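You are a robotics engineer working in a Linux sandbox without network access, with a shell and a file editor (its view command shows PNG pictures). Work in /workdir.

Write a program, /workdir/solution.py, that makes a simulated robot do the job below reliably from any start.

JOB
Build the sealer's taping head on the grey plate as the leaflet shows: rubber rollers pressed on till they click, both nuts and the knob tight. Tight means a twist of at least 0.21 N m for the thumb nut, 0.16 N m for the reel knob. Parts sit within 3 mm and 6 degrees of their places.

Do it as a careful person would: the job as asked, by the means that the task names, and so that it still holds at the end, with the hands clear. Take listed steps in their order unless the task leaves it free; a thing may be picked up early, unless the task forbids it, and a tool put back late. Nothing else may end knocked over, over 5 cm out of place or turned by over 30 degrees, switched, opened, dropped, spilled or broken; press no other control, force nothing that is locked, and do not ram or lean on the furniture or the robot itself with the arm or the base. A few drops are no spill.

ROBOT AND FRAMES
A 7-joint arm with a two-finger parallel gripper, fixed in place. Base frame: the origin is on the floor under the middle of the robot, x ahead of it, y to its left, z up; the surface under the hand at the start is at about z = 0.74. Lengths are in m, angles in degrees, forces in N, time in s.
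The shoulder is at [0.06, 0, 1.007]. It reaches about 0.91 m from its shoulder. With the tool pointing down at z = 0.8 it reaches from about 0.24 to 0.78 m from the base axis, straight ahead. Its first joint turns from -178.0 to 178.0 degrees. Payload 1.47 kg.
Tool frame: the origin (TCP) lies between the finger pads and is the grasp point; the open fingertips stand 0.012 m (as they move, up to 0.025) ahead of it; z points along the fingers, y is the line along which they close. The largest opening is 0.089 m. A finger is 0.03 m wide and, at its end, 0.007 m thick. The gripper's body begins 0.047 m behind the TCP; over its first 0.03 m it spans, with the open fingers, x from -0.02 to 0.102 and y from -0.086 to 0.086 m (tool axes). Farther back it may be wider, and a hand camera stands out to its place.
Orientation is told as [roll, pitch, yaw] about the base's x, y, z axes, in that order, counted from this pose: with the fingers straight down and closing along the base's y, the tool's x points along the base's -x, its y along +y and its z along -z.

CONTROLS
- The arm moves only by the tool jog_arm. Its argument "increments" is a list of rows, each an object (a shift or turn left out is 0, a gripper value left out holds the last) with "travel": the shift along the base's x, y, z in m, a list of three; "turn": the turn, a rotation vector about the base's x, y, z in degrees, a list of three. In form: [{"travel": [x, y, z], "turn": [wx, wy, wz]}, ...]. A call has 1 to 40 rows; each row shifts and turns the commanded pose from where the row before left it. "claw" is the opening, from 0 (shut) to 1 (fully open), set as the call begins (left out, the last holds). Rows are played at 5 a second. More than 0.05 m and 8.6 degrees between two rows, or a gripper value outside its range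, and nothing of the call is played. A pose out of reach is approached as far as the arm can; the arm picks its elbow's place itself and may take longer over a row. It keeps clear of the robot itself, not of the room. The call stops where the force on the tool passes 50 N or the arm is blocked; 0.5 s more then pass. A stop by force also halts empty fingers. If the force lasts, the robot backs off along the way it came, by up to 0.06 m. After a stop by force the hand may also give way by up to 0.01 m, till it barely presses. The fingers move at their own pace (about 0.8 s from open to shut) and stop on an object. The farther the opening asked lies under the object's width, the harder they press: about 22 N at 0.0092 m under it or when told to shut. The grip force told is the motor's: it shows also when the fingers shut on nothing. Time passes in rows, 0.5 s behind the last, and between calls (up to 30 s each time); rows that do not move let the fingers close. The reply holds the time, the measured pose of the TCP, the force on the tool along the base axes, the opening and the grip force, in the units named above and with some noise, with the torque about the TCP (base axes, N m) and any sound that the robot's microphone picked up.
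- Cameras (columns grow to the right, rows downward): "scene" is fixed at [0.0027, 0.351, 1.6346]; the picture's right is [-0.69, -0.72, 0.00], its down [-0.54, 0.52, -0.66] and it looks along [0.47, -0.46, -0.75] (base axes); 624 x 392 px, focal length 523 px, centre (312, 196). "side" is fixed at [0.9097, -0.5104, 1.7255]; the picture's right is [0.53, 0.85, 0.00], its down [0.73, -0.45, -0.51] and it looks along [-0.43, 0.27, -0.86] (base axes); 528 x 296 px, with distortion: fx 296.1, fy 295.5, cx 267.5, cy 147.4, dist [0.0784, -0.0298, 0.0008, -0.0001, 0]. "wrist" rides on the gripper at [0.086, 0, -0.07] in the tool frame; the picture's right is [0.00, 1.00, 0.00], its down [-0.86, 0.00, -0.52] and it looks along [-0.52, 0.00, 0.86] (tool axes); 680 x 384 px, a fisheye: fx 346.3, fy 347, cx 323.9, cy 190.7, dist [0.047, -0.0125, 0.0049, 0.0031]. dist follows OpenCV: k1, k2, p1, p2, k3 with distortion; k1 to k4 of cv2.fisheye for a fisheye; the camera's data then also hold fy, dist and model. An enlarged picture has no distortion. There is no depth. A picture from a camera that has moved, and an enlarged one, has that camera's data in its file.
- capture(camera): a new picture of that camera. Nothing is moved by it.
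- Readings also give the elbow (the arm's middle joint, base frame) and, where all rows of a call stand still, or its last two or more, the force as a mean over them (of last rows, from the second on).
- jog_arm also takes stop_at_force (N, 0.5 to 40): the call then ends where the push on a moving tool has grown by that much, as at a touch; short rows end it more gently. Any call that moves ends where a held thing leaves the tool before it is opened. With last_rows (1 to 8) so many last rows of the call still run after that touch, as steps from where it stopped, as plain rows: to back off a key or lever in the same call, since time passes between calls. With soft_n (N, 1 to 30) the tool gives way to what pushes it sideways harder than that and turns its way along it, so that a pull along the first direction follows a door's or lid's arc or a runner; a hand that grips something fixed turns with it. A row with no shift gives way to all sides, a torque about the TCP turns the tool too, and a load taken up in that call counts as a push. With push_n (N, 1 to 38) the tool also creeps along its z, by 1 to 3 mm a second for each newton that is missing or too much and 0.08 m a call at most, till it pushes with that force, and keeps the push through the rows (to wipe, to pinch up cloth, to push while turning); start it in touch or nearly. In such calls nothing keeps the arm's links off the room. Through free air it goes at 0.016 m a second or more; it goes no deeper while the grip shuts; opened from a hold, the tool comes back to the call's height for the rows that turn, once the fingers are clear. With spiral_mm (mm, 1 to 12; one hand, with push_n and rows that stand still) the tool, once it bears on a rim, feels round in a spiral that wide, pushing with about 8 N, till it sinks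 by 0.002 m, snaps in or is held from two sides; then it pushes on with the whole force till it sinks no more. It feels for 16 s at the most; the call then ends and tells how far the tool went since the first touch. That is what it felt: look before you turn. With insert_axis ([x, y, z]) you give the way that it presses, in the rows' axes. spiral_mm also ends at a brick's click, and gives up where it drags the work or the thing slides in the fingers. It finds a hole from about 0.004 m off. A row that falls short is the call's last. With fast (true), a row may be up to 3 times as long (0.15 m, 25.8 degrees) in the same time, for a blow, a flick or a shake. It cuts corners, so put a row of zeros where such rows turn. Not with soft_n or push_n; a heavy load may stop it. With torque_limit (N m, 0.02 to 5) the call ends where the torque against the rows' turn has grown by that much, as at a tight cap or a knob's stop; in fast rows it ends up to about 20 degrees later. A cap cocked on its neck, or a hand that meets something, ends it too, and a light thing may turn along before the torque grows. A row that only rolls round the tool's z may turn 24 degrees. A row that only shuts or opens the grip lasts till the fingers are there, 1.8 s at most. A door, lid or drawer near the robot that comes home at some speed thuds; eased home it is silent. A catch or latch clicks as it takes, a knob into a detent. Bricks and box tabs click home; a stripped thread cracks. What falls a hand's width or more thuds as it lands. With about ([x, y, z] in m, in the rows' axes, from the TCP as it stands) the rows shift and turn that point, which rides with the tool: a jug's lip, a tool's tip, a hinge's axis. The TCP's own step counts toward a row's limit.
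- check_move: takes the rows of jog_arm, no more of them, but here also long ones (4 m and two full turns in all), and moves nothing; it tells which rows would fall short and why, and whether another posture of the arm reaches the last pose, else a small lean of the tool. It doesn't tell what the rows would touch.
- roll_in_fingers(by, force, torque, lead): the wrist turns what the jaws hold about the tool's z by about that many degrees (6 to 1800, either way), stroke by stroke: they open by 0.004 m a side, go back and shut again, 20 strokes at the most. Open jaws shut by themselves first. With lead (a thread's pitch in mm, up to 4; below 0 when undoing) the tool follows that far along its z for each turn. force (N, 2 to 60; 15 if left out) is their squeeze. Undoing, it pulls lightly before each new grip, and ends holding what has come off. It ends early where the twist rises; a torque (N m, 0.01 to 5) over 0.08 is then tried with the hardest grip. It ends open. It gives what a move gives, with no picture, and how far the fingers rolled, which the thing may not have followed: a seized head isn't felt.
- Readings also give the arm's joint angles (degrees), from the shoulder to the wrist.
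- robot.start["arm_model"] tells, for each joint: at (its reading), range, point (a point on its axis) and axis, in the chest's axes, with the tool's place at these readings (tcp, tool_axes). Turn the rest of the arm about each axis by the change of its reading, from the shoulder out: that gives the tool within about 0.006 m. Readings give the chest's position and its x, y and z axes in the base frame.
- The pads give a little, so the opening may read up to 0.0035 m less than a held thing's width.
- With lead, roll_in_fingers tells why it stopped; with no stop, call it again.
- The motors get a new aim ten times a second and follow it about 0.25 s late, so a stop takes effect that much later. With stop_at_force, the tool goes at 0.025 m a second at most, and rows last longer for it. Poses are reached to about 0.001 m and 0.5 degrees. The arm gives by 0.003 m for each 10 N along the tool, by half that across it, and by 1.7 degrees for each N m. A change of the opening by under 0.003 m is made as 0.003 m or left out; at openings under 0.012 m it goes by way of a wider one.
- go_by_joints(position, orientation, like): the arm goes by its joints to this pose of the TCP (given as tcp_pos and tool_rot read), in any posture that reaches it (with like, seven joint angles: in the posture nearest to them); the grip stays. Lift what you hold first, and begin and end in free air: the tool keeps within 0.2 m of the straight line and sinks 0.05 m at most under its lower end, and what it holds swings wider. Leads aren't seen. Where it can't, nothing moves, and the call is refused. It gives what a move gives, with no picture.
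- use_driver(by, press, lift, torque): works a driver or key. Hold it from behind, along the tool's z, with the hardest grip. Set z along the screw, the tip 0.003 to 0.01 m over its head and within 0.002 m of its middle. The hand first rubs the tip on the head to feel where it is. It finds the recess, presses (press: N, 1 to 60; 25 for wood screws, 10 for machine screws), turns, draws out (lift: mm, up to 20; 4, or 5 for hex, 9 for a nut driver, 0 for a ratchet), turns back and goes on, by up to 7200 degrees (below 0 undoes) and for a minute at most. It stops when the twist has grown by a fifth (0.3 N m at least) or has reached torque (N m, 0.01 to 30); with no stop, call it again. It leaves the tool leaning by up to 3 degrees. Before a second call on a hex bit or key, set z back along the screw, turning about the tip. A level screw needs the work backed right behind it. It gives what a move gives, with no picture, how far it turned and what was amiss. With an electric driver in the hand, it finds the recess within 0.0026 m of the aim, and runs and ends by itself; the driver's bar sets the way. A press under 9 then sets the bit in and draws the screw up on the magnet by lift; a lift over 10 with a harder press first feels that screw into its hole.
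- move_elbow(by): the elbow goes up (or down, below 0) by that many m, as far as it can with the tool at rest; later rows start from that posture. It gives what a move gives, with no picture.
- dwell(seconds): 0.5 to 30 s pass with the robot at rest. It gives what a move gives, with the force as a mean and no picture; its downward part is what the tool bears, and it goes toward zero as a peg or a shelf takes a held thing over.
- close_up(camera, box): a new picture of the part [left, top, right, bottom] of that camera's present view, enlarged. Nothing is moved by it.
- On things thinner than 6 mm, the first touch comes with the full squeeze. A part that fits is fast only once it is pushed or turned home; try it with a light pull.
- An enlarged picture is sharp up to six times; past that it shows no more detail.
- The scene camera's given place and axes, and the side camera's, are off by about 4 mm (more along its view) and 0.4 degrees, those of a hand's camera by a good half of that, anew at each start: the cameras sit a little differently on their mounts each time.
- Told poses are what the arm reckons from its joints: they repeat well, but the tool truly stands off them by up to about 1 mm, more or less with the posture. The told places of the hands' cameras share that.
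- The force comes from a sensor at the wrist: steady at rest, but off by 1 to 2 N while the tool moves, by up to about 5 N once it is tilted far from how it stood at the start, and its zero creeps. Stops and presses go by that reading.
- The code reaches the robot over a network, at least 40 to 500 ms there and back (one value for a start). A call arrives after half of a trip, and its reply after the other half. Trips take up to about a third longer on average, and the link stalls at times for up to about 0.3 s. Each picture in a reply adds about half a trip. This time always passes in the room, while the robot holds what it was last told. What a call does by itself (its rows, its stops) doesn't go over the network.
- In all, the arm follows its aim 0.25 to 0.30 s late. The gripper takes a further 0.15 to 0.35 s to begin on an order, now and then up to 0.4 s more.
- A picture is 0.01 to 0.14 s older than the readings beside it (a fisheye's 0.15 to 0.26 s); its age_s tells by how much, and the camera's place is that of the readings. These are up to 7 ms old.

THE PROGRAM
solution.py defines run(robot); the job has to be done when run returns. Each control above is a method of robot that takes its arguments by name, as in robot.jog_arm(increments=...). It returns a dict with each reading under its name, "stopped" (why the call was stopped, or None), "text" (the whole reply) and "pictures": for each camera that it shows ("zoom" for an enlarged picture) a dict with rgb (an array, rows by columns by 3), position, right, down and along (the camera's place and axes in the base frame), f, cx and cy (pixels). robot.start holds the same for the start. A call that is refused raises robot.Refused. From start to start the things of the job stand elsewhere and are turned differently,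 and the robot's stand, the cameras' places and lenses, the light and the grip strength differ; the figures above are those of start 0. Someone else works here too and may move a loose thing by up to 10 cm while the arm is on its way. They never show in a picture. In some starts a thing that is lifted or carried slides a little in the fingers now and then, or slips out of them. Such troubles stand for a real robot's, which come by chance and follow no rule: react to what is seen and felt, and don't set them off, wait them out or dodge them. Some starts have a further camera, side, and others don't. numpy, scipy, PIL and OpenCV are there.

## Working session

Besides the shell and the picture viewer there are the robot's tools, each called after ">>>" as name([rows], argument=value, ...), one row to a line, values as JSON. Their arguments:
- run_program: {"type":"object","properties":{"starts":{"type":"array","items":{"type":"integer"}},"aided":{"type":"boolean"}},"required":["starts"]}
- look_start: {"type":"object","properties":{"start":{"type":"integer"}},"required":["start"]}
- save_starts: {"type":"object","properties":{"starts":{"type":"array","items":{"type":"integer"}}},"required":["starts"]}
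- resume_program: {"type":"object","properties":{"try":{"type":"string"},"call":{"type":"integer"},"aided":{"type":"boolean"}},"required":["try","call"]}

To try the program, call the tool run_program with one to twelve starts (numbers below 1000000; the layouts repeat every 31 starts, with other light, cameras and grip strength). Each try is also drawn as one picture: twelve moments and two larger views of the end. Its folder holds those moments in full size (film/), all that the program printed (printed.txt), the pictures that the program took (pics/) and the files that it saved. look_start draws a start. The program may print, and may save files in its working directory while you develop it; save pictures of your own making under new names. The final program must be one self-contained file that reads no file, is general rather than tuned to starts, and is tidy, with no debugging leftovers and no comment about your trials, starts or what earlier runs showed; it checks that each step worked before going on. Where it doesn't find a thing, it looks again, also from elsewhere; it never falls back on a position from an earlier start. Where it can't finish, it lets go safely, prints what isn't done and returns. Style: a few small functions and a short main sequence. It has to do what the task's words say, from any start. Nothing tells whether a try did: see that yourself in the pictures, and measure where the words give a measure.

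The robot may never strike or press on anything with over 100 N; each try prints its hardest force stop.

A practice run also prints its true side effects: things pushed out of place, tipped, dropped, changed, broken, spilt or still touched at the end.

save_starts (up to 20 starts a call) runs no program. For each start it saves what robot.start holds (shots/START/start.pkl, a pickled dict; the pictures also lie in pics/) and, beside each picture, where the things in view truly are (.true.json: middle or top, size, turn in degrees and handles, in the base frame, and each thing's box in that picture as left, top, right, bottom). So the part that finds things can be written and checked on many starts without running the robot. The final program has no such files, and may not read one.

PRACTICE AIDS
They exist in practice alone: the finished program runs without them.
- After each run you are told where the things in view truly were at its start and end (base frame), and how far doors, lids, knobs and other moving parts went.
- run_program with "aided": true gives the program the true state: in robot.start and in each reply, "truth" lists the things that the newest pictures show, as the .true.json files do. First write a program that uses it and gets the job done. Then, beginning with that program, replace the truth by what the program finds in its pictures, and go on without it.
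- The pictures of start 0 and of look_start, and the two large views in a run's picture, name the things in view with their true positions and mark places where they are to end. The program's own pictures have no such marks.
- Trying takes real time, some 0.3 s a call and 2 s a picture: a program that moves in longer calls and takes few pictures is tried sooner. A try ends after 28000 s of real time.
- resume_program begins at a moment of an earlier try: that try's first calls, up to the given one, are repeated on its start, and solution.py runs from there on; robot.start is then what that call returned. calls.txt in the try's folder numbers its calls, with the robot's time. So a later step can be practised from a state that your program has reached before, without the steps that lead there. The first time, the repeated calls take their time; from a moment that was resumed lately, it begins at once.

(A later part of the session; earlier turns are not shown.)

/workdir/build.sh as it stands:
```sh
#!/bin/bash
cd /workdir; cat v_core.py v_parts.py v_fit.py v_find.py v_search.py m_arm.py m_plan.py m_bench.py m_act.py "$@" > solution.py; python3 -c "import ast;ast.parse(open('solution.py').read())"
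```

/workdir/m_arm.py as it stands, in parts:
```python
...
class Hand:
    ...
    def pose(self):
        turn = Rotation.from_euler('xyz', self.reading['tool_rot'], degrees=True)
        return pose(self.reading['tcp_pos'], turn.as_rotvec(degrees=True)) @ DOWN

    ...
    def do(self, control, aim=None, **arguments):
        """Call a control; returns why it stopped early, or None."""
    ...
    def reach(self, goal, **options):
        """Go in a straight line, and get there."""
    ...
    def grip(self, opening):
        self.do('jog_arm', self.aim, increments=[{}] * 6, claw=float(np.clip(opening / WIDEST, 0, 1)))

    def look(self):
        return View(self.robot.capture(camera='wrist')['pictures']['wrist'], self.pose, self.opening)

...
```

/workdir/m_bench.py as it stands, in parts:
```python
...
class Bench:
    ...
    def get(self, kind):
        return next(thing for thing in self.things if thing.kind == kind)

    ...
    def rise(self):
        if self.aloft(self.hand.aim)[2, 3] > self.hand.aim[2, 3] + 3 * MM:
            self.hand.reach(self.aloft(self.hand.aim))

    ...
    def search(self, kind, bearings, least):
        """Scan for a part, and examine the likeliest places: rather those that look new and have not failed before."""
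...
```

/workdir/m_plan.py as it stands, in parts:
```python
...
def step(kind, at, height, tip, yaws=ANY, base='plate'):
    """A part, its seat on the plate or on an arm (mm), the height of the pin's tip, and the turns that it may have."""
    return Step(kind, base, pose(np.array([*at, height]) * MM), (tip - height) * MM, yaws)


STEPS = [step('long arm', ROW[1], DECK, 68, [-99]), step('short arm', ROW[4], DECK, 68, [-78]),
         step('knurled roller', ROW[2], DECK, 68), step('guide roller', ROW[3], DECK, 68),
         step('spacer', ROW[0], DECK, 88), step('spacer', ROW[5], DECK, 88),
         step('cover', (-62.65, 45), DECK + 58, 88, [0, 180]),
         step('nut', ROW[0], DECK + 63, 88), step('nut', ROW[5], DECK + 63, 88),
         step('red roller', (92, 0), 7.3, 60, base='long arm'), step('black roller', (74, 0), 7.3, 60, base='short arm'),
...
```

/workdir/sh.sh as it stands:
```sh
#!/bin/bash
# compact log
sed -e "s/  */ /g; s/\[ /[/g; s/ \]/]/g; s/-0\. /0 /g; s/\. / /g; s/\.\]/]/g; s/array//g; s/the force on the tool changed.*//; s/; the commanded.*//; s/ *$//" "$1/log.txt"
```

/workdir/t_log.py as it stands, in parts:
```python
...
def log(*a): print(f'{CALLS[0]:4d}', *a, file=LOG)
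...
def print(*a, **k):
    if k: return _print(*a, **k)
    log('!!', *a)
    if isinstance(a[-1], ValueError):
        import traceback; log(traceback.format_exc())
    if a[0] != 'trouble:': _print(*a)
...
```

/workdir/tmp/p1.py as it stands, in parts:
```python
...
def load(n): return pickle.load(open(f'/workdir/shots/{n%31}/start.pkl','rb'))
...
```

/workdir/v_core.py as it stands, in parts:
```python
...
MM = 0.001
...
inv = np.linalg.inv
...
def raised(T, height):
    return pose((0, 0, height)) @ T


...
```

```bash
cd /workdir; for s in 250 255 263; do awk '/STEP (red|black)/{p=1} /STEP brush/{p=0} p' runs/037_start$s/log.txt | grep 's10\|s36\|seat\|snap\|click' | cut -c1-170; echo; done
```

```text
 417     jog_ s10 F [-0.3 -0.5 -2.7] z 119.4 w 33.6 g 23 row 3:   
 422     jog_ s10 F [-0.7 -0.7 -0.9] z 69.1 w 33.6 g 23 row 13:   
 427     jog_ s36 F [-0.6 -0.9  1.2] z 94.4 w 13.6 g 0 row 22:   
 431     jog_ s36 F [-1.  -0.7 -0.1] z 94.1 w 13.6 g 0 row 21:   
 433   seat red roller -0.2 1.00 
 490     jog_ s36 F [-1.7 -0.7  1.2] z 94.5 w 14.0 g 0 row 22:   
 494     jog_ s36 F [-0.8 -0.2 -0.5] z 94.2 w 14.0 g 0 row 22:   
 496   seat black roller -0.3 0.96 

 382     jog_ s10 F [-0.2  0.8  0.8] z 69.0 w 33.6 g 24 row 13:   
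 387     jog_ s36 F [-0.8  0.3  2.4] z 94.0 w 13.4 g 0 row 22:   
 391     jog_ s36 F [-1.1 -0.2  2.4] z 94.0 w 13.4 g 0 row 22:   
 393   seat red roller -0.6 1.00 
 447     jog_ s10 F [-0.2  0.3  1.3] z 68.7 w 33.9 g 24 row 13:   
 452     jog_ s36 F [-2.2 -0.4  4.1] z 93.9 w 13.4 g 0 row 23:   
 456     jog_ s36 F [-1.1  0.   2.7] z 93.8 w 14.1 g 0 row 22:   
 458   seat black roller -0.6 0.95 

 383   seat red roller -0.0 1.00 
 437     jog_ s10 F [-0.4  1.6  0.4] z 70.7 w 34.0 g 28 row 13:   
 442     jog_ s36 F [-1.8  1.6  2.5] z 94.4 w 14.0 g 0 row 23:  snap 
 444   seat black roller -0.4 0.96 
```

```bash
cd /workdir; python3 - <<'E'
import glob,re,collections
C=collections.Counter()
for d in sorted(glob.glob('runs/02[5-9]*')+glob.glob('runs/03[037]*')):
    try: L=open(d+'/log.txt').read().split('\n')
    except: continue
    cur=None; out=[]
    for l in L:
        m=re.match(r'\s*\d+ STEP (.*) clock',l)
        if m: cur=m[1]
        if cur in('red roller','black roller'):
            m=re.search(r'jog_ (s10|s36|) F \[(.*)\] z ([\d.]+) w ([\d.]+) g (\d+)(.*)',l)
            if m and float(m[3])<100: out.append(f"{m[1]}:{m[3]}"+(f"g{m[5]}" if m[1]=='s10' else '')+('*' if 'snap' in l else ''))
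            if 'seat' in l: out.append('|')
    print(d[5:],' '.join(out))
E
grep -h -o 'heard.*\|  [a-z]* $' runs/*/log.txt | sort | uniq -c | sort -rn | head -5
```

```text
025_start124 s10:69.0g25 s36:94.6 s36:94.4 | s10:70.1g25 s36:94.7* |
025_start126 
025_start127 s10:70.7g27 s36:94.5* | s10:69.2g26 s36:94.2 s36:94.2 |
025_start128 s10:70.1g28 s36:94.5* | s10:70.6g28 s36:94.7* |
025_start129 s36:93.8 s36:93.9 | |
025_start130 s10:70.3g28 s36:94.6* | s10:79.3g28 s36:94.7* |
025_start131 s10:71.0g28 s36:94.4* | s10:70.5g28 s36:94.7* |
025_start133 s10:70.2g27 s36:95.1* | s10:70.4g27 s36:95.3* |
025_start134 s10:69.1g28 s36:94.1 s36:94.6 | s36:94.3 s36:94.6 |
025_start135 
025_start136 s10:68.5g28 s36:94.4 s36:94.3 | s10:72.7g27 s36:94.8* |
025_start137 s10:68.4g28 s36:94.5 s36:94.4 | s10:68.4g28 s36:94.4 s36:94.3 |
026_start125 
026_start132 
026_start138 
026_start139 
026_start140 
026_start141 
027_start156 s10:70.0g26 s36:94.3 s36:94.2 |
027_start163 s36:94.5* |
027_start166 s10:68.9g28 s36:94.4 s36:94.3 | s10:70.7g27 s36:94.9* |
027_start169 s10:70.7g28 s36:95.0* | s36:94.7 s36:94.7 |
027_start170 
027_start171 s36:95.1 s36:94.8 | s10:70.8g28 s36:95.4* |
027_start172 s10:69.2g22 s36:94.5 s36:94.2 | s36:94.3 s36:94.3 |
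027_start174 s36:94.7* | s10:71.0g28 s36:94.9* |
028_start164 s10:70.2g26 s36:95.0* | s10:70.3g26 s36:95.1* |
028_start187 s36:92.6 s36:92.5 | s10:70.7g27 s36:93.0* |
028_start194 s36:94.4* | :83.6 s10:70.2g27 s36:94.5* |
028_start197 :83.8 s10:70.5g28 s36:94.9* | s10:70.1g28 s36:95.1* |
028_start200 s10:69.0g28 s36:95.3 s36:95.3 | s36:95.4 s36:95.4 |
028_start201 s10:68.8g28 | s10:70.4g28 s36:94.0* |
028_start202 s10:68.7g28 s36:94.9 s36:95.0 | s36:94.9 s36:94.9 |
028_start205 s36:94.7* | s10:70.6g28 s36:94.9* |
029_start142 
029_start187 
029_start200 
030_start217 s10:69.7g28 s36:95.5* | s10:70.5g28 s36:95.5* |
030_start219 s10:68.8g28 s36:94.4 s36:94.4 | s10:68.9g28 s36:94.2 s36:94.3 |
030_start220 s10:71.1g28 s36:94.8* | s36:94.2 s36:94.3 |
030_start221 s10:68.7g28 s36:94.2 s36:94.4 | s10:70.3g28 s36:94.7* |
030_start222 s36:94.0 s36:93.8 | |
030_start224 
030_start227 s10:70.4g28 s36:94.8* | s10:68.7g28 s36:94.6 s36:94.4 |
030_start229 s10:69.0g26 s36:94.4 s36:94.2 | s10:69.1g26 s36:94.2 s36:94.4 |
033_start223 s10:70.7g28 s36:94.7* | s10:70.4g28 s36:94.9* |
033_start225 s10:70.8g28 s36:94.7* | |
033_start226 s10:70.1g27 s36:94.8* | s10:70.5g27 s36:94.7* |
033_start228 s10:69.3g28 s36:94.2 s36:94.2 | s10:70.3g28 s36:94.8* |
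033_start230 s10:70.4g28 s36:94.7* | s10:68.6g28 s36:94.4 s36:94.2 |
033_start232 | s36:93.0* |
033_start234 s10:70.9g28 s36:94.3* | s10:69.0g28 s36:94.1 s36:93.9 |
033_start235 s10:70.4g28 s36:94.7* | s10:70.4g28 s36:94.8* |
037_start250 s10:69.1g23 s36:94.4 s36:94.1 | s36:94.5 s36:94.2 |
037_start255 s10:69.0g24 s36:94.0 s36:94.0 | s10:68.7g24 s36:93.9 s36:93.8 |
037_start257 s10:70.2g28 s36:94.8* | s10:70.4g27 s36:94.6* |
037_start259 s10:68.8g28 s36:94.5 s36:94.3 | s10:70.3g28 s36:94.9* |
037_start261 s10:70.1g25 s36:94.6* | s10:68.9g26 s36:94.3 s36:94.3 |
037_start263 | s10:70.7g28 s36:94.4* |
037_start265 s10:70.3g28 s36:94.6* | s10:68.8g27 s36:94.4 s36:94.3 |
037_start267 s10:69.9g28 s36:93.6* | s10:70.8g28 s36:93.8* |
   4361    
     51   snap 
     37   thud 
      3 heard: snap']
      1 heard: thud']
```

```bash
cd /workdir; awk '/STEP (red|black)/{p=1} /STEP brush/{p=0} p' runs/037_start263/log.txt | cut -c1-150 | sed -n '8,16p'; sed -n '368,384p' runs/037_start263/calls.txt; grep -l 'snap' t_e*.py; grep -h -i -B3 -A3 "heard: snap" runs/*/log.txt | cut -c1-200 | head -40
```

```text
 347     jog_ s4 F [-0.6  1.9  0.1] z 42.4 w 34.0 g 28 row 10:   
 349 STEP red roller clock 1103 wall 1980 cpu 188
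 349 TAKE red roller [290.  590.  765.1] tilt 0/0 >0/0  [69. 43.  0. 85. -0. 52. -6.]
 354   conf red roller [ 0.6  0.3 -0. ] [-0. -0.  0.] 1.00   
 357   conf red roller [-0.2  0.1  0. ] [ 0.1 -0.   0.2] 1.00   
 360     jog_ shut F [ 0.2  1.6 -0.3] z 49.7 w 34.0 g 28   
 367   load red roller [ 0.1  0.3 -0.1 -0.   0.1  0. ] 0.91 0.91 
 367   fit take_aim long arm [-1.1  0.4  0.  -0.  -0.  -0.3] 0.97 
 383   seat red roller -0.0 1.00 
368 1137.0 s jog_arm
369 1140.2 s jog_arm
370 1142.8 s jog_arm
371 1144.0 s jog_arm
372 1145.1 s jog_arm
373 1147.5 s jog_arm
374 1148.5 s jog_arm
375 1153.8 s jog_arm
376 1154.8 s jog_arm
377 1155.8 s jog_arm
378 1157.6 s jog_arm
379 1158.7 s jog_arm
380 1163.9 s jog_arm
381 1165.1 s jog_arm
382 1166.2 s jog_arm
383 1166.2 s close_up
384 1169.2 s go_by_joints
t_e3.py
 306   fit look_at_load red roller [-0.4 -0.6 -0.1  0.  -0.   0. ] 0.93 
 306   fit put_on long arm [-1.4  0.6 -0.  -0.   0.   0.7] 0.86 
 308     jog_ {'stop_at_force': 10} F [-0.5  0.1  1. ] z 70.5 w 34.1 g 22 stopped in row 13: the force on the tool changed by as much as was ask []
 309     jog_ {'stop_at_force': 32} F [-7.1  1.9 18.4] z 66.3 w 34.1 g 22  ['heard: snap']
 312   fit check_seat red roller [ 0.6 -1.6 -0.9  0.   0.1 -0. ] 0.98 
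 313 STEP black roller clock 821.0
 313 TAKE black roller [ 321.8 -115.2  756.1] tilt 32/88 merit 42 [-42.  -6.   0. 166.  67.  35.  37.]
--
 371   fit look_at_load black roller [-0.9 -0.7 -0.1  0.1  0.1  0. ] 0.91 
 371   fit put_on short arm [ 0.3  1.   0.  -0.   0.   0.7] 0.96 
 373     jog_ {'stop_at_force': 10} F [-0.3  0.3  0.9] z 70.2 w 33.7 g 22 stopped in row 13: the force on the tool changed by as much as was ask []
 374     jog_ {'stop_at_force': 32} F [-9.5  4.5 24.5] z 68.7 w 33.7 g 22  ['heard: snap']
 377   fit check_seat black roller [-0.4 -1.8 -1.   0.   0.1 -0. ] 0.96 
 378 STEP brush clock 917.2
 378 TAKE brush [ 613.4 -204.   764.2] tilt 0/0 merit 45 [-20.  34.   0. 100.  -0.  46.  -4.]
--
 317     jog_ {'stop_at_force': 10} F [-0.7  0.7 -0.6] z 92.6 w 33.6 g 28 stopped in row 9: the force on the tool changed by as much as was aske []
 320     jog_ {'stop_at_force': 10} F [-0.1  0.6 -0.5] z 93.9 w 33.6 g 28 stopped in row 9: the force on the tool changed by as much as was aske []
 323     jog_ {'stop_at_force': 10} F [-0.6  0.6 -0.8] z 83.8 w 33.6 g 28 stopped in row 11: the force on the tool changed by as much as was ask []
 324     jog_ {'stop_at_force': 32} F [-7.1 -5.4 19.1] z 69.2 w 33.6 g 28  ['heard: snap']
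 327   fit check_seat red roller [-0.1 -0.3 -0.1 -0.3 -0.5  0. ] 1.00  
 327 STEP black roller clock 724 wall 863 cpu 70
 327 TAKE black roller [206.6 750.3 756.6] tilt 34/89 merit 34 [ 87.  64.   0.  57. -41.  50. -65.]
```

```bash
cd /workdir; cat > t_e12.py <<'E'

STEPS[:] = [s for s in STEPS if s.kind in ('long arm', 'short arm', 'red roller', 'black roller')]
_fix = fix_in_place
def fix_in_place(bench, step, thing, goal):
    h = bench.hand; grip, held = bench.grip, bench.held
    ok = _fix(bench, step, thing, goal)
    if step.base == 'plate': return ok
    log('SOUNDS', h.sounds, [t for t in TRUTH[0] if t['name'] == 'rubber roller' and np.linalg.norm(t['centre'] - thing.middle) < .02])
    tool = thing.pose @ inv(bench.held); h.grip(.05); h.reach(raised(tool, .03)); h.reach(tool); h.grip(0)
    def sweep(dz, n, limit):
        out = []
        for _ in range(n):
            h.do('jog_arm', raised(h.aim, dz), increments=[{'travel': [0, 0, dz]}, {}, {}]); f = h.reading['force'][2]
            out.append('%.1f:%.0f%s' % ((h.pose[2, 3] - tool[2, 3]) / MM, f, '*' if h.reading.get('heard') else ''))
            if abs(f) > limit: break
        log('SWEEP', ' '.join(out)); h.look(); log('   truth', [t['centre'] for t in TRUTH[0] if t['name'] == 'rubber roller' and np.linalg.norm((t['centre'] - thing.middle)[:2]) < .02])
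    sweep(MM, 12, 25); sweep(-MM, 20, 25); sweep(MM, 16, 25)
    h.grip(.05); bench.rise()
    return True
E
./build.sh t_log.py t_e12.py
```

```text
(no output)
```

>>> run_program(starts=[255,250,257,261], aided=true)

```text
start 255: the program ran to its end; ended at 636 s after 339 calls; force stops 0; side effects: none; picture: runs/038_start255/film.png
truly, at the start (base frame, m): taping head plate middle [0.445, 0.257, 0.784], turned -44.0 degrees; long swing arm middle [0.092, 0.646, 0.77], turned -135.0 degrees; short swing arm middle [0.267, 0.393, 0.77], turned -121.0 degrees; knurled roller middle [0.165, 0.4, 0.767], turned 105.0 degrees; guide roller middle [0.203, 0.483, 0.767], turned 92.0 degrees; spacer tube middle [0.111, 0.417, 0.769], turned 81.0 degrees; spacer tube middle [0.283, 0.706, 0.769], turned 133.0 degrees; wiping brush middle [0.355, 0.678, 0.764], turned -73.0 degrees; cover plate middle [0.373, 0.117, 0.748], turned -33.0 degrees; reel hub middle [0.725, 0.157, 0.772], turned -116.0 degrees; parcel tape roll middle [0.845, 0.002, 0.764], turned -137.0 degrees; rubber roller middle [0.453, 0.443, 0.757], turned -30.0 degrees; rubber roller middle [0.554, 0.352, 0.757], turned 50.0 degrees; thumb nut middle [0.634, 0.268, 0.747], turned 35.0 degrees; thumb nut middle [0.768, -0.112, 0.747], turned 71.0 degrees; reel knob middle [0.682, 0.004, 0.75], turned -148.0 degrees
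truly, at the end (base frame, m): taping head plate middle [0.445, 0.257, 0.784], turned -44.0 degrees; long swing arm middle [0.358, 0.342, 0.782], turned -144.0 degrees; short swing arm middle [0.448, 0.266, 0.782], turned -122.0 degrees; knurled roller middle [0.165, 0.4, 0.767], turned 105.0 degrees; guide roller middle [0.203, 0.483, 0.767], turned 92.0 degrees; spacer tube middle [0.111, 0.417, 0.769], turned 81.0 degrees; spacer tube middle [0.283, 0.706, 0.769], turned 133.0 degrees; wiping brush middle [0.355, 0.678, 0.764], turned -73.0 degrees; cover plate middle [0.373, 0.117, 0.748], turned -33.0 degrees; reel hub middle [0.725, 0.157, 0.772], turned -116.0 degrees; parcel tape roll middle [0.845, 0.002, 0.764], turned -137.0 degrees; rubber roller middle [0.321, 0.314, 0.784], turned -83.0 degrees; rubber roller middle [0.429, 0.235, 0.784], turned -153.0 degrees; thumb nut middle [0.634, 0.268, 0.747], turned 35.0 degrees; thumb nut middle [0.768, -0.112, 0.747], turned 71.0 degrees; reel knob middle [0.682, 0.004, 0.75], turned -148.0 degrees
the taping head is built

start 250: the program ran to its end; ended at 1079 s after 888 calls; force stops 0; side effects: none; picture: runs/038_start250/film.png
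truly, at the start (base frame, m): taping head plate middle [0.535, -0.02, 0.784], turned -90.0 degrees; long swing arm middle [0.434, 0.293, 0.77], turned -174.0 degrees; short swing arm middle [0.368, 0.36, 0.77], turned -160.0 degrees; knurled roller middle [0.397, 0.183, 0.767], turned 128.0 degrees; guide roller middle [0.588, 0.307, 0.775], turned -123.0 degrees; spacer tube middle [0.479, 0.24, 0.769], turned 52.0 degrees; spacer tube middle [0.696, -0.001, 0.769], turned -150.0 degrees; wiping brush middle [0.474, 0.181, 0.764], turned -80.0 degrees; cover plate middle [0.379, -0.055, 0.748], turned 114.0 degrees; reel hub middle [0.661, -0.272, 0.772], turned -67.0 degrees; parcel tape roll middle [0.671, -0.469, 0.764], turned -109.0 degrees; rubber roller middle [0.527, 0.451, 0.757], turned -161.0 degrees; rubber roller middle [0.7, 0.137, 0.757], turned 38.0 degrees; thumb nut middle [0.483, -0.233, 0.747], turned -31.0 degrees; thumb nut middle [0.394, -0.332, 0.747], turned -8.0 degrees; reel knob middle [0.503, -0.326, 0.75], turned -49.0 degrees
truly, at the end (base frame, m): taping head plate middle [0.535, -0.02, 0.784], turned -90.0 degrees; long swing arm middle [0.535, 0.101, 0.782], turned 171.0 degrees; short swing arm middle [0.544, -0.016, 0.782], turned -168.0 degrees; knurled roller middle [0.397, 0.183, 0.767], turned 128.0 degrees; guide roller middle [0.588, 0.307, 0.775], turned -123.0 degrees; spacer tube middle [0.479, 0.24, 0.769], turned 52.0 degrees; spacer tube middle [0.696, -0.001, 0.769], turned -150.0 degrees; wiping brush middle [0.474, 0.181, 0.764], turned -80.0 degrees; cover plate middle [0.379, -0.055, 0.748], turned 114.0 degrees; reel hub middle [0.661, -0.272, 0.772], turned -67.0 degrees; parcel tape roll middle [0.671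, -0.469, 0.764], turned -109.0 degrees; rubber roller middle [0.51, 0.702, 0.757], turned -178.0 degrees; rubber roller middle [0.7, 0.137, 0.757], turned 38.0 degrees; thumb nut middle [0.483, -0.233, 0.747], turned -31.0 degrees; thumb nut middle [0.394, -0.332, 0.747], turned -8.0 degrees; reel knob middle [0.503, -0.326, 0.75], turned -49.0 degrees
not done: red roller, black roller

start 257: the program ran to its end; ended at 555 s after 320 calls; force stops 0; side effects: none; picture: runs/038_start257/film.png
truly, at the start (base frame, m): taping head plate middle [0.542, 0.196, 0.784], turned -48.0 degrees; long swing arm middle [0.281, 0.295, 0.77], turned 16.0 degrees; short swing arm middle [0.147, 0.501, 0.77], turned -136.0 degrees; knurled roller middle [0.397, 0.58, 0.751], turned -43.0 degrees; guide roller middle [0.308, 0.496, 0.775], turned 69.0 degrees; spacer tube middle [0.279, 0.634, 0.769], turned -140.0 degrees; spacer tube middle [0.612, 0.325, 0.769], turned 38.0 degrees; wiping brush middle [0.206, 0.348, 0.764], turned -61.0 degrees; cover plate middle [0.438, 0.116, 0.748], turned -46.0 degrees; reel hub middle [0.814, 0.09, 0.772], turned 145.0 degrees; parcel tape roll middle [0.758, -0.056, 0.764], turned 20.0 degrees; rubber roller middle [0.537, 0.489, 0.757], turned 132.0 degrees; rubber roller middle [0.288, 0.174, 0.757], turned -53.0 degrees; thumb nut middle [0.667, -0.124, 0.747], turned 34.0 degrees; thumb nut middle [0.87, -0.169, 0.747], turned -11.0 degrees; reel knob middle [0.598, -0.052, 0.75], turned 71.0 degrees
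truly, at the end (base frame, m): taping head plate middle [0.542, 0.196, 0.784], turned -48.0 degrees; long swing arm middle [0.461, 0.285, 0.782], turned -147.0 degrees; short swing arm middle [0.546, 0.205, 0.782], turned -126.0 degrees; knurled roller middle [0.397, 0.58, 0.751], turned -43.0 degrees; guide roller middle [0.308, 0.496, 0.775], turned 69.0 degrees; spacer tube middle [0.279, 0.634, 0.769], turned -140.0 degrees; spacer tube middle [0.612, 0.325, 0.769], turned 38.0 degrees; wiping brush middle [0.206, 0.348, 0.764], turned -61.0 degrees; cover plate middle [0.438, 0.116, 0.748], turned -46.0 degrees; reel hub middle [0.814, 0.09, 0.772], turned 145.0 degrees; parcel tape roll middle [0.758, -0.056, 0.764], turned 20.0 degrees; rubber roller middle [0.422, 0.26, 0.784], turned 46.0 degrees; rubber roller middle [0.524, 0.175, 0.784], turned 68.0 degrees; thumb nut middle [0.667, -0.124, 0.747], turned 34.0 degrees; thumb nut middle [0.87, -0.169, 0.747], turned -11.0 degrees; reel knob middle [0.598, -0.052, 0.75], turned 71.0 degrees
the taping head is built

start 261: the program ran to its end; ended at 642 s after 348 calls; force stops 0; side effects: none; picture: runs/038_start261/film.png
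truly, at the start (base frame, m): taping head plate middle [0.433, -0.095, 0.784], turned -88.0 degrees; long swing arm middle [0.696, 0.115, 0.77], turned -136.0 degrees; short swing arm middle [0.523, 0.388, 0.77], turned -138.0 degrees; knurled roller middle [0.616, -0.117, 0.767], turned -152.0 degrees; guide roller middle [0.514, 0.117, 0.775], turned -13.0 degrees; spacer tube middle [0.291, 0.242, 0.769], turned 126.0 degrees; spacer tube middle [0.341, 0.278, 0.769], turned 74.0 degrees; wiping brush middle [0.372, 0.158, 0.764], turned 7.0 degrees; cover plate middle [0.273, -0.191, 0.748], turned 78.0 degrees; reel hub middle [0.481, -0.384, 0.772], turned 133.0 degrees; parcel tape roll middle [0.618, -0.544, 0.764], turned -24.0 degrees; rubber roller middle [0.279, 0.031, 0.757], turned 77.0 degrees; rubber roller middle [0.691, 0.232, 0.757], turned 150.0 degrees; thumb nut middle [0.568, -0.284, 0.747], turned -116.0 degrees; thumb nut middle [0.331, -0.574, 0.747], turned 61.0 degrees; reel knob middle [0.453, -0.511, 0.75], turned -24.0 degrees
truly, at the end (base frame, m): taping head plate middle [0.433, -0.095, 0.784], turned -88.0 degrees; long swing arm middle [0.427, 0.026, 0.782], turned 174.0 degrees; short swing arm middle [0.443, -0.09, 0.782], turned -164.0 degrees; knurled roller middle [0.616, -0.117, 0.767], turned -152.0 degrees; guide roller middle [0.514, 0.117, 0.775], turned -13.0 degrees; spacer tube middle [0.291, 0.242, 0.769], turned 126.0 degrees; spacer tube middle [0.341, 0.278, 0.769], turned 74.0 degrees; wiping brush middle [0.372, 0.158, 0.764], turned 7.0 degrees; cover plate middle [0.273, -0.191, 0.748], turned 78.0 degrees; reel hub middle [0.481, -0.384, 0.772], turned 133.0 degrees; parcel tape roll middle [0.618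, -0.544, 0.764], turned -24.0 degrees; rubber roller middle [0.382, 0.032, 0.784], turned -66.0 degrees; rubber roller middle [0.407, -0.1, 0.784], turned 162.0 degrees; thumb nut middle [0.568, -0.284, 0.747], turned -116.0 degrees; thumb nut middle [0.331, -0.574, 0.747], turned 61.0 degrees; reel knob middle [0.453, -0.511, 0.75], turned -24.0 degrees
the taping head is built
```

```bash
cd /workdir; for s in 255 257 261; do echo == $s; grep 's10\|s36\|SOUNDS\|SWEEP\|truth\|!!' runs/038_start$s/log.txt | cut -c1-330 | sed "s/  */ /g"; done; echo; ./sh.sh runs/038_start250 | awk '/STEP red/{p=1} p' | cut -c1-190 | head -50
```

```text
== 255
 146 jog_ s10 F [ 0. 0.4 -0.5] z 119.1 w 33.6 g 23 row 3: 
 156 jog_ s36 F [-0.7 -0.4 3. ] z 93.8 w 14.1 g 0 row 22: 
 160 jog_ s36 F [-1. -0.7 1.7] z 94.0 w 13.4 g 1 row 22: 
 162 SOUNDS [{'name': 'rubber roller', 'centre': [0.321, 0.315, 0.784], 'size': [0.034, 0.034, 0.05], 'yaw': -83.0, 'tilt': 180, 'foot_top_z': [0.759, 0.809]}]
 178 SWEEP 0.1:-0 1.0:-0 1.8:-1 3.5:-1 4.2:-1 5.2:-1 6.0:-1 6.7:-0 8.5:-1 9.2:-1 10.2:-1 11.0:-1
 179 truth [[0.321, 0.314, 0.796]]
 199 SWEEP 10.9:-1 9.6:-1 8.7:-1 7.2:-1 6.3:-0 5.0:-1 3.9:-1 2.8:-1 2.8:-1 1.8:-1 0.6:-1 -0.6:-1 -0.7:2 -0.7:5 -0.7:7 -0.7:10 -0.8:12 -0.8:14 -0.8:16 -0.8:19
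 200 truth [[0.322, 0.315, 0.784]]
 216 SWEEP -0.8:16 -0.8:14 -0.8:11 -0.8:10 -0.8:6 -0.7:5 -0.7:3 -0.7:0 0.3:-1 1.2:-1 2.0:-1 3.4:-1 4.4:-1 4.9:-1 5.9:-1 6.9:-1
 217 truth [[0.321, 0.314, 0.791]]
 275 jog_ s36 F [-0.8 -0.6 1.9] z 94.0 w 13.4 g 0 row 22: 
 279 jog_ s36 F [-1.1 -1.4 3. ] z 93.7 w 13.4 g 0 row 22: 
 281 SOUNDS [{'name': 'rubber roller', 'centre': [0.43, 0.235, 0.784], 'size': [0.034, 0.034, 0.05], 'yaw': -153.0, 'tilt': 180, 'foot_top_z': [0.759, 0.809]}]
 297 SWEEP 0.6:0 1.6:0 2.6:-0 3.2:-0 4.3:-0 5.1:-1 5.8:-1 7.6:-0 8.5:-1 9.2:-1 10.1:-0 11.1:-0
 298 truth [[0.429, 0.235, 0.795]]
 318 SWEEP 11.1:-0 9.8:-0 8.9:-0 7.4:-0 6.4:-0 5.2:0 4.2:-0 2.9:-0 3.0:-0 2.0:-0 0.7:-0 -0.4:0 -0.4:3 -0.4:5 -0.4:7 -0.4:9 -0.4:12 -0.5:14 -0.5:15 -0.5:17
 319 truth [[0.43, 0.235, 0.784]]
 335 SWEEP -0.5:15 -0.2:13 -0.2:11 -0.2:9 -0.2:6 -0.1:4 -0.2:3 -0.2:1 0.5:-0 1.5:-0 2.4:-0 3.2:-0 4.2:-0 5.4:-0 5.8:-0 7.8:-0
 336 truth [[0.429, 0.235, 0.792]]
 339 !! the taping head is built
== 257
 144 jog_ s10 F [-0.1 0.3 0.8] z 70.5 w 33.6 g 28 row 13: 
 149 jog_ s36 F [-0.8 -0.5 2.7] z 94.6 w 14.1 g 0 row 21: snap 
 151 SOUNDS snap [{'name': 'rubber roller', 'centre': [0.423, 0.261, 0.784], 'size': [0.034, 0.034, 0.05], 'yaw': 46.0, 'tilt': 0, 'foot_top_z': [0.759, 0.809]}]
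 167 SWEEP -0.2:0 1.0:0 1.5:-1 3.2:-1 3.7:-1 5.0:-1 5.7:-1 6.9:-1 7.8:-1 8.8:-1 10.2:-1 10.5:-1
 168 truth [[0.423, 0.26, 0.796]]
 188 SWEEP 10.1:-1 8.5:-1 8.0:-1 6.4:-1 6.0:-1 4.7:-1 4.2:-1 2.8:-1 2.4:-1 0.8:-1 -0.0:-1 -0.7:-0 -0.7:3 -0.7:5 -0.7:7 -0.7:10 -0.8:12 -0.8:14 -0.8:16 -0.8:18
 189 truth [[0.423, 0.261, 0.784]]
 205 SWEEP -0.8:16 -0.8:14 -0.8:12 -0.8:10 -0.8:7 -0.7:5 -0.7:3 -0.7:0 -0.3:-1 1.3:-1 2.2:-1 2.7:-1 4.4:-1 4.9:-1 6.0:-1 6.8:-1
 206 truth [[0.423, 0.26, 0.792]]
 255 jog_ s10 F [-0.1 0.1 1.3] z 70.4 w 33.6 g 28 row 13: 
 260 jog_ s36 F [-2.2 -0.8 4.2] z 94.5 w 13.7 g 0 row 23: snap 
 262 SOUNDS snap [{'name': 'rubber roller', 'centre': [0.526, 0.175, 0.784], 'size': [0.034, 0.034, 0.05], 'yaw': 69.0, 'tilt': 0, 'foot_top_z': [0.759, 0.809]}]
 278 SWEEP 0.1:0 0.9:0 2.0:-1 2.4:-1 4.1:-1 5.0:-1 6.4:-1 6.9:-1 7.9:-1 9.0:-1 11.1:-1 11.7:-1
 279 truth [[0.525, 0.175, 0.796]]
 299 SWEEP 11.2:-1 9.6:-1 9.2:-1 7.8:-1 7.3:-1 5.8:-1 5.3:-1 4.0:-1 2.7:-2 2.5:-1 1.3:-1 -0.2:-1 -0.3:2 -0.3:4 -0.3:6 -0.3:8 -0.4:10 -0.4:12 -0.2:14 -0.2:16
 300 truth [[0.526, 0.175, 0.784]]
 316 SWEEP -0.2:14 -0.2:12 -0.2:10 -0.2:8 -0.1:6 -0.1:5 -0.1:3 -0.1:0 0.3:-1 0.9:-1 2.2:-1 3.1:-1 3.7:-1 5.4:-1 5.9:-1 7.3:-2
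 317 truth [[0.525, 0.175, 0.792]]
 320 !! the taping head is built
== 261
 162 jog_ s10 F [0.1 0. 0.6] z 70.5 w 34.0 g 26 row 13: 
 167 jog_ s36 F [-1. 0.1 1.3] z 94.6 w 13.7 g 0 row 21: snap 
 169 SOUNDS snap [{'name': 'rubber roller', 'centre': [0.383, 0.032, 0.784], 'size': [0.034, 0.034, 0.05], 'yaw': -66.0, 'tilt': 0, 'foot_top_z': [0.759, 0.809]}]
 185 SWEEP 0.1:-0 1.2:-0 2.0:-2 2.8:-2 4.3:-2 4.8:-2 5.9:-2 7.0:-2 8.1:-2 9.4:-2 10.1:-2 10.8:-2
 186 truth [[0.382, 0.032, 0.796]]
 206 SWEEP 10.3:-2 9.0:-1 8.5:-2 7.2:-2 6.1:-1 4.9:-2 4.3:-2 3.1:-2 2.0:-1 1.3:-1 0.4:-1 -0.5:-1 -0.6:2 -0.7:5 -0.7:8 -0.7:11 -0.7:13 -0.7:16 -0.7:18 -0.7:21
 207 truth [[0.383, 0.032, 0.784]]
 223 SWEEP -0.7:18 -0.7:16 -0.7:13 -0.7:11 -0.7:8 -0.7:6 -0.7:3 -0.7:0 -0.2:-1 1.2:-2 2.3:-2 2.8:-1 4.1:-2 4.6:-2 6.4:-2 6.9:-2
 224 truth [[0.382, 0.031, 0.792]]
 279 jog_ s10 F [-0.1 0.4 0.9] z 68.7 w 34.0 g 26 row 13: 
 284 jog_ s36 F [-1.4 0.5 2.6] z 94.4 w 13.7 g 0 row 22: 
 288 jog_ s36 F [0.1 0.1 1.2] z 94.4 w 13.7 g 0 row 21: 
 290 SOUNDS [{'name': 'rubber roller', 'centre': [0.408, -0.1, 0.784], 'size': [0.034, 0.034, 0.05], 'yaw': 163.0, 'tilt': 180, 'foot_top_z': [0.759, 0.809]}]
 306 SWEEP 0.5:0 1.4:0 2.3:-0 3.0:-1 4.0:-1 5.6:-1 6.4:-1 7.1:-1 8.1:-1 8.9:-1 9.7:-1 11.3:-1
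 307 truth [[0.407, -0.1, 0.796]]
 327 SWEEP 9.9:-1 9.0:-1 7.7:-0 7.8:-0 6.4:-1 5.3:-1 4.2:-0 3.0:-0 1.8:-0 0.4:-1 0.5:-1 -0.1:-1 -0.2:2 -0.2:5 -0.2:8 -0.2:10 -0.2:12 -0.7:15 -0.7:16 -0.7:19
 328 truth [[0.408, -0.101, 0.784]]
 344 SWEEP -0.7:16 -0.7:14 -0.7:12 -0.7:9 -0.7:7 -0.7:4 -0.7:2 -0.6:1 0.6:-1 1.2:-1 2.1:-1 3.0:-1 4.0:-1 5.5:-1 6.0:-1 7.2:-1
 345 truth [[0.407, -0.1, 0.792]]
 348 !! the taping head is built

 104 STEP red roller clock 187 wall 404 cpu 144
 112 exam red roller ok [527.5 450.4 757] [-0.5 0.5 -0] [2 0.5 0.7] best 0.93 last 0.79
 112 TAKE red roller [527 450.8 756.9] tilt 33/90 >60/0 [56 62 0 56 -31 77 -29]
 116 conf red roller [1.2 -0.7 0] [0 0 0.1] 1.00
 119 conf red roller [-0.2 -0.9 0] [0 0 -0.4] 0.99
 122 jog_ shut F [-0.6 -0.2 0.7] z 35.6 w 34.0 g 23
 124 jog_ F [-0.2 -0.1 0.3] z 190.1 w 0.0 g 19 row 4: the held thing left the tool thud
 124 !! trouble: stopped in row 4: the held thing left the tool
 125 LOSE red roller
 137 locate red roller []
 137 STEP red roller clock 239 wall 454 cpu 154
 176 locate red roller [(-0.85, ([989.1, -76.9, 756.9]), 90), (-1.03, ([977.1, -62.9, 765.1]), 0), (-1.06, ([965.1, -72.9, 765.1]), 0)] TRUE [-289.1 213.9 0.1] tilt 90/90
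 176 STEP red roller clock 278 wall 494 cpu 161
 218 locate red roller []
 218 STEP red roller clock 327 wall 539 cpu 168
 254 locate red roller [(-0.75, ([973 , -75.2, 756.9]), 90), (-1.02, ([961 , -61.2, 765.1]), 0), (-1.05, ([955 , -75.2, 765.1]), 0)] TRUE [-273 212.2 0.1] tilt 90/90
 254 STEP red roller clock 372 wall 578 cpu 175
 293 locate red roller []
 293 STEP red roller clock 417 wall 622 cpu 182
 335 locate red roller []
 335 STEP red roller clock 464 wall 675 cpu 189
 374 locate red roller [(-0.83, ([989.4, -71.2, 756.9]), 90), (-0.99, ([967.4, -73.2, 765.1]), 0), (-1.04, ([979.4, -63.2, 765.1]), 0)] TRUE [-289.4 208.2 0.1] tilt 90/90
 374 STEP red roller clock 512 wall 728 cpu 197
 416 locate red roller []
 416 STEP red roller clock 557 wall 778 cpu 203
 452 locate red roller [(-0.78, ([972.7, -75 , 756.9]), 90), (-0.94, ([954.7, -73 , 765.1]), 0), (-1.23, ([970.7, -77 , 765.1]), 0)] TRUE [-272.7 212 0.1] tilt 90/90
 452 STEP red roller clock 599 wall 823 cpu 209
 491 locate red roller []
 491 STEP red roller clock 643 wall 870 cpu 215
 533 locate red roller []
 533 STEP red roller clock 687 wall 922 cpu 221
 572 locate red roller [(-0.84, ([987.1, -71.1, 756.9]), 90), (-0.98, ([967.1, -73.1, 765.1]), 0), (-1.04, ([979.1, -63.1, 765.1]), 0)] TRUE [-287.1 208.1 0.1] tilt 90/90
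 572 STEP red roller clock 733 wall 971 cpu 228
 614 locate red roller []
 614 STEP red roller clock 775 wall 1022 cpu 235
 650 locate red roller [(-0.77, ([973.4, -74.8, 756.9]), 90), (-1.01, ([953.4, -72.8, 765.1]), 0), (-1.25, ([969.4, -76.8, 765.1]), 0)] TRUE [-273.4 211.8 0.1] tilt 90/90
 650 STEP red roller clock 811 wall 1061 cpu 240
 689 locate red roller []
 689 STEP red roller clock 853 wall 1102 cpu 246
 731 locate red roller []
 731 STEP red roller clock 897 wall 1153 cpu 252
 770 locate red roller [(-0.83, ([989.2, -77.3, 756.9]), 90), (-0.99, ([967.2, -73.3, 765.1]), 0), (-1.06, ([979.2, -63.3, 765.1]), 0)] TRUE [-289.2 214.3 0.1] tilt 90/90
 770 STEP red roller clock 941 wall 1200 cpu 259
 812 locate red roller []
 812 STEP red roller clock 990 wall 1252 cpu 266
 848 locate red roller [(-0.77, ([973.5, -69.2, 756.9]), 90), (-0.94, ([953.5, -71.2, 765.1]), 0), (-1.14, ([967.5, -65.2, 765.1]), 0)] TRUE [-273.5 206.2 0.1] tilt 90/90
 848 STEP red roller clock 1031 wall 1297 cpu 273
 887 locate red roller []
 888 !! not done: red roller, black roller
 888 END wall 1348
```

```bash
cd /workdir; python3 -c "
import cv2, numpy as np, glob, pickle
def get(s,pat,k): 
    f=sorted(glob.glob(f'runs/038_start{s}/f*_{pat}.pkl'))[k]; return cv2.resize(pickle.load(open(f,'rb'))[0][0][0]['rgb'][...,::-1].copy(),(400,400))
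rows=[[get(255,'height_over_seat_red',0),get(255,'height_over_seat_black',0),get(261,'height_over_seat_black',0),get(255,'confirm_red',0)],[get(257,'height_over_seat_red',0),get(257,'height_over_seat_black',0),get(261,'height_over_seat_red',0),get(257,'confirm_red',0)]]
cv2.imwrite('tmp/m.png', np.vstack([np.hstack(r) for r in rows]))"; ls tmp/*leaf* pics 2>/dev/null | head -20
```

```text
tmp/leaf.png

pics:
```

View /workdir/tmp/m.png

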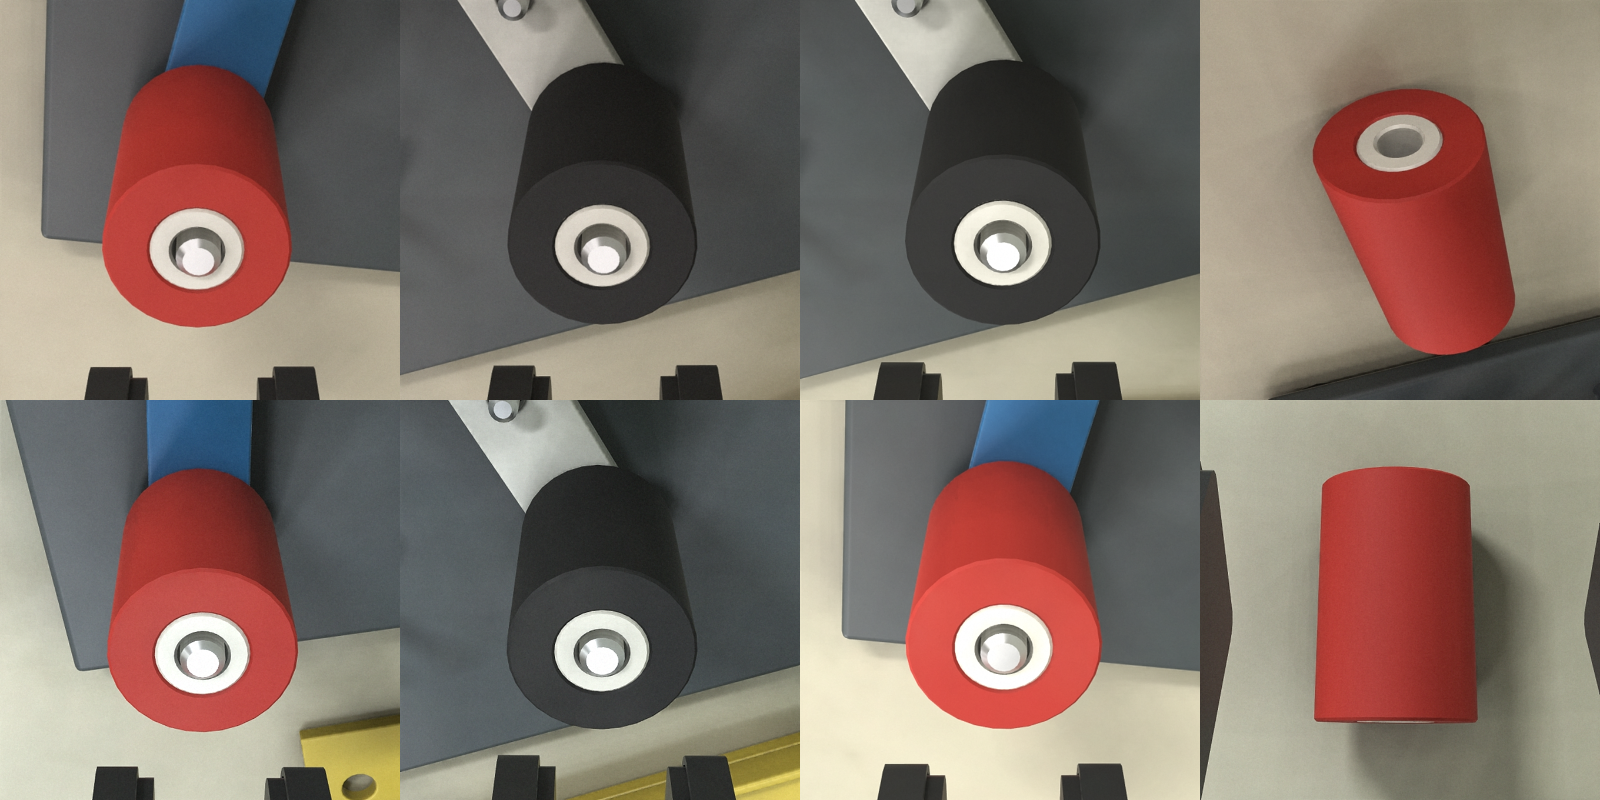

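```bash
cd /workdir; python3 -c "
import cv2, numpy as np, glob, pickle
def get(s,pat,k): 
    f=sorted(glob.glob(f'runs/038_start{s}/f*_{pat}.pkl'))[k]; im=pickle.load(open(f,'rb'))[0][0][0]['rgb'][...,::-1].copy(); h=im.shape[0]
    return cv2.resize(im[int(.42*h):int(.82*h),int(.3*h):int(.7*h)],(500,500),interpolation=cv2.INTER_CUBIC)
rows=[[get(255,'height_over_seat_red',0),get(255,'height_over_seat_black',0),get(261,'height_over_seat_black',0)],[get(257,'height_over_seat_red',0),get(257,'height_over_seat_black',0),get(261,'height_over_seat_red',0)]]
cv2.imwrite('tmp/m.png', np.vstack([np.hstack(r) for r in rows])); print(cv2.imread('tmp/leaf.png').shape)"
python3 - <<'E'
import json,glob
for n in range(20):
    seen={}
    for f in glob.glob(f'/workdir/shots/{n}/pics/*.true.json'):
        T=json.load(open(f)); T=T if isinstance(T,list) else T.get('things',T)
        for t in T:
            if t['name']=='rubber roller': seen[tuple(t['centre'])]={k:v for k,v in t.items() if k in('tilt','yaw')}
    print(n,list(seen.values()))
print(t)
E
```

```text
(784, 1872, 3)
0 [{'yaw': 131.0, 'tilt': 90}, {'yaw': -54.0, 'tilt': 90}]
1 [{'yaw': -80.0, 'tilt': 90}, {'yaw': 9.0, 'tilt': 90}]
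2 [{'yaw': -161.0, 'tilt': 90}, {'yaw': 38.0, 'tilt': 90}]
3 [{'yaw': 122.0, 'tilt': 90}, {'yaw': 27.0, 'tilt': 90}]
4 [{'yaw': 67.0, 'tilt': 90}, {'yaw': -34.0, 'tilt': 90}]
5 [{'yaw': 103.0, 'tilt': 90}, {'yaw': -80.0, 'tilt': 90}]
6 [{'yaw': -70.0, 'tilt': 90}, {'yaw': 123.0, 'tilt': 90}]
7 [{'yaw': -30.0, 'tilt': 90}, {'yaw': 50.0, 'tilt': 90}]
8 [{'yaw': -100.0, 'tilt': 90}, {'yaw': -89.0, 'tilt': 90}]
9 [{'yaw': 132.0, 'tilt': 90}, {'yaw': -53.0, 'tilt': 90}]
10 [{'yaw': 90.0, 'tilt': 90}, {'yaw': 162.0, 'tilt': 90}]
11 [{'yaw': -149.0, 'tilt': 90}, {'yaw': -110.0, 'tilt': 90}]
12 [{'yaw': -11.0, 'tilt': 90}, {'yaw': 78.0, 'tilt': 90}]
13 [{'yaw': 77.0, 'tilt': 90}, {'yaw': 150.0, 'tilt': 90}]
14 [{'yaw': 3.0, 'tilt': 90}, {'yaw': 59.0, 'tilt': 90}]
15 [{'yaw': 175.0, 'tilt': 90}, {'yaw': 168.0, 'tilt': 90}]
16 [{'yaw': -169.0, 'tilt': 90}, {'yaw': 110.0, 'tilt': 90}]
17 [{'yaw': -168.0, 'tilt': 90}, {'yaw': 36.0, 'tilt': 90}]
18 [{'yaw': 83.0, 'tilt': 90}, {'yaw': 6.0, 'tilt': 90}]
19 [{'yaw': -26.0, 'tilt': 90}, {'yaw': 94.0, 'tilt': 90}]
{'name': 'reel knob', 'centre': [0.723, -0.105, 0.75], 'size': [0.04, 0.04, 0.02], 'yaw': 39.0, 'tilt': 0, 'foot_top_z': [0.74, 0.76], 'box': [393, 116, 406, 126]}
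```

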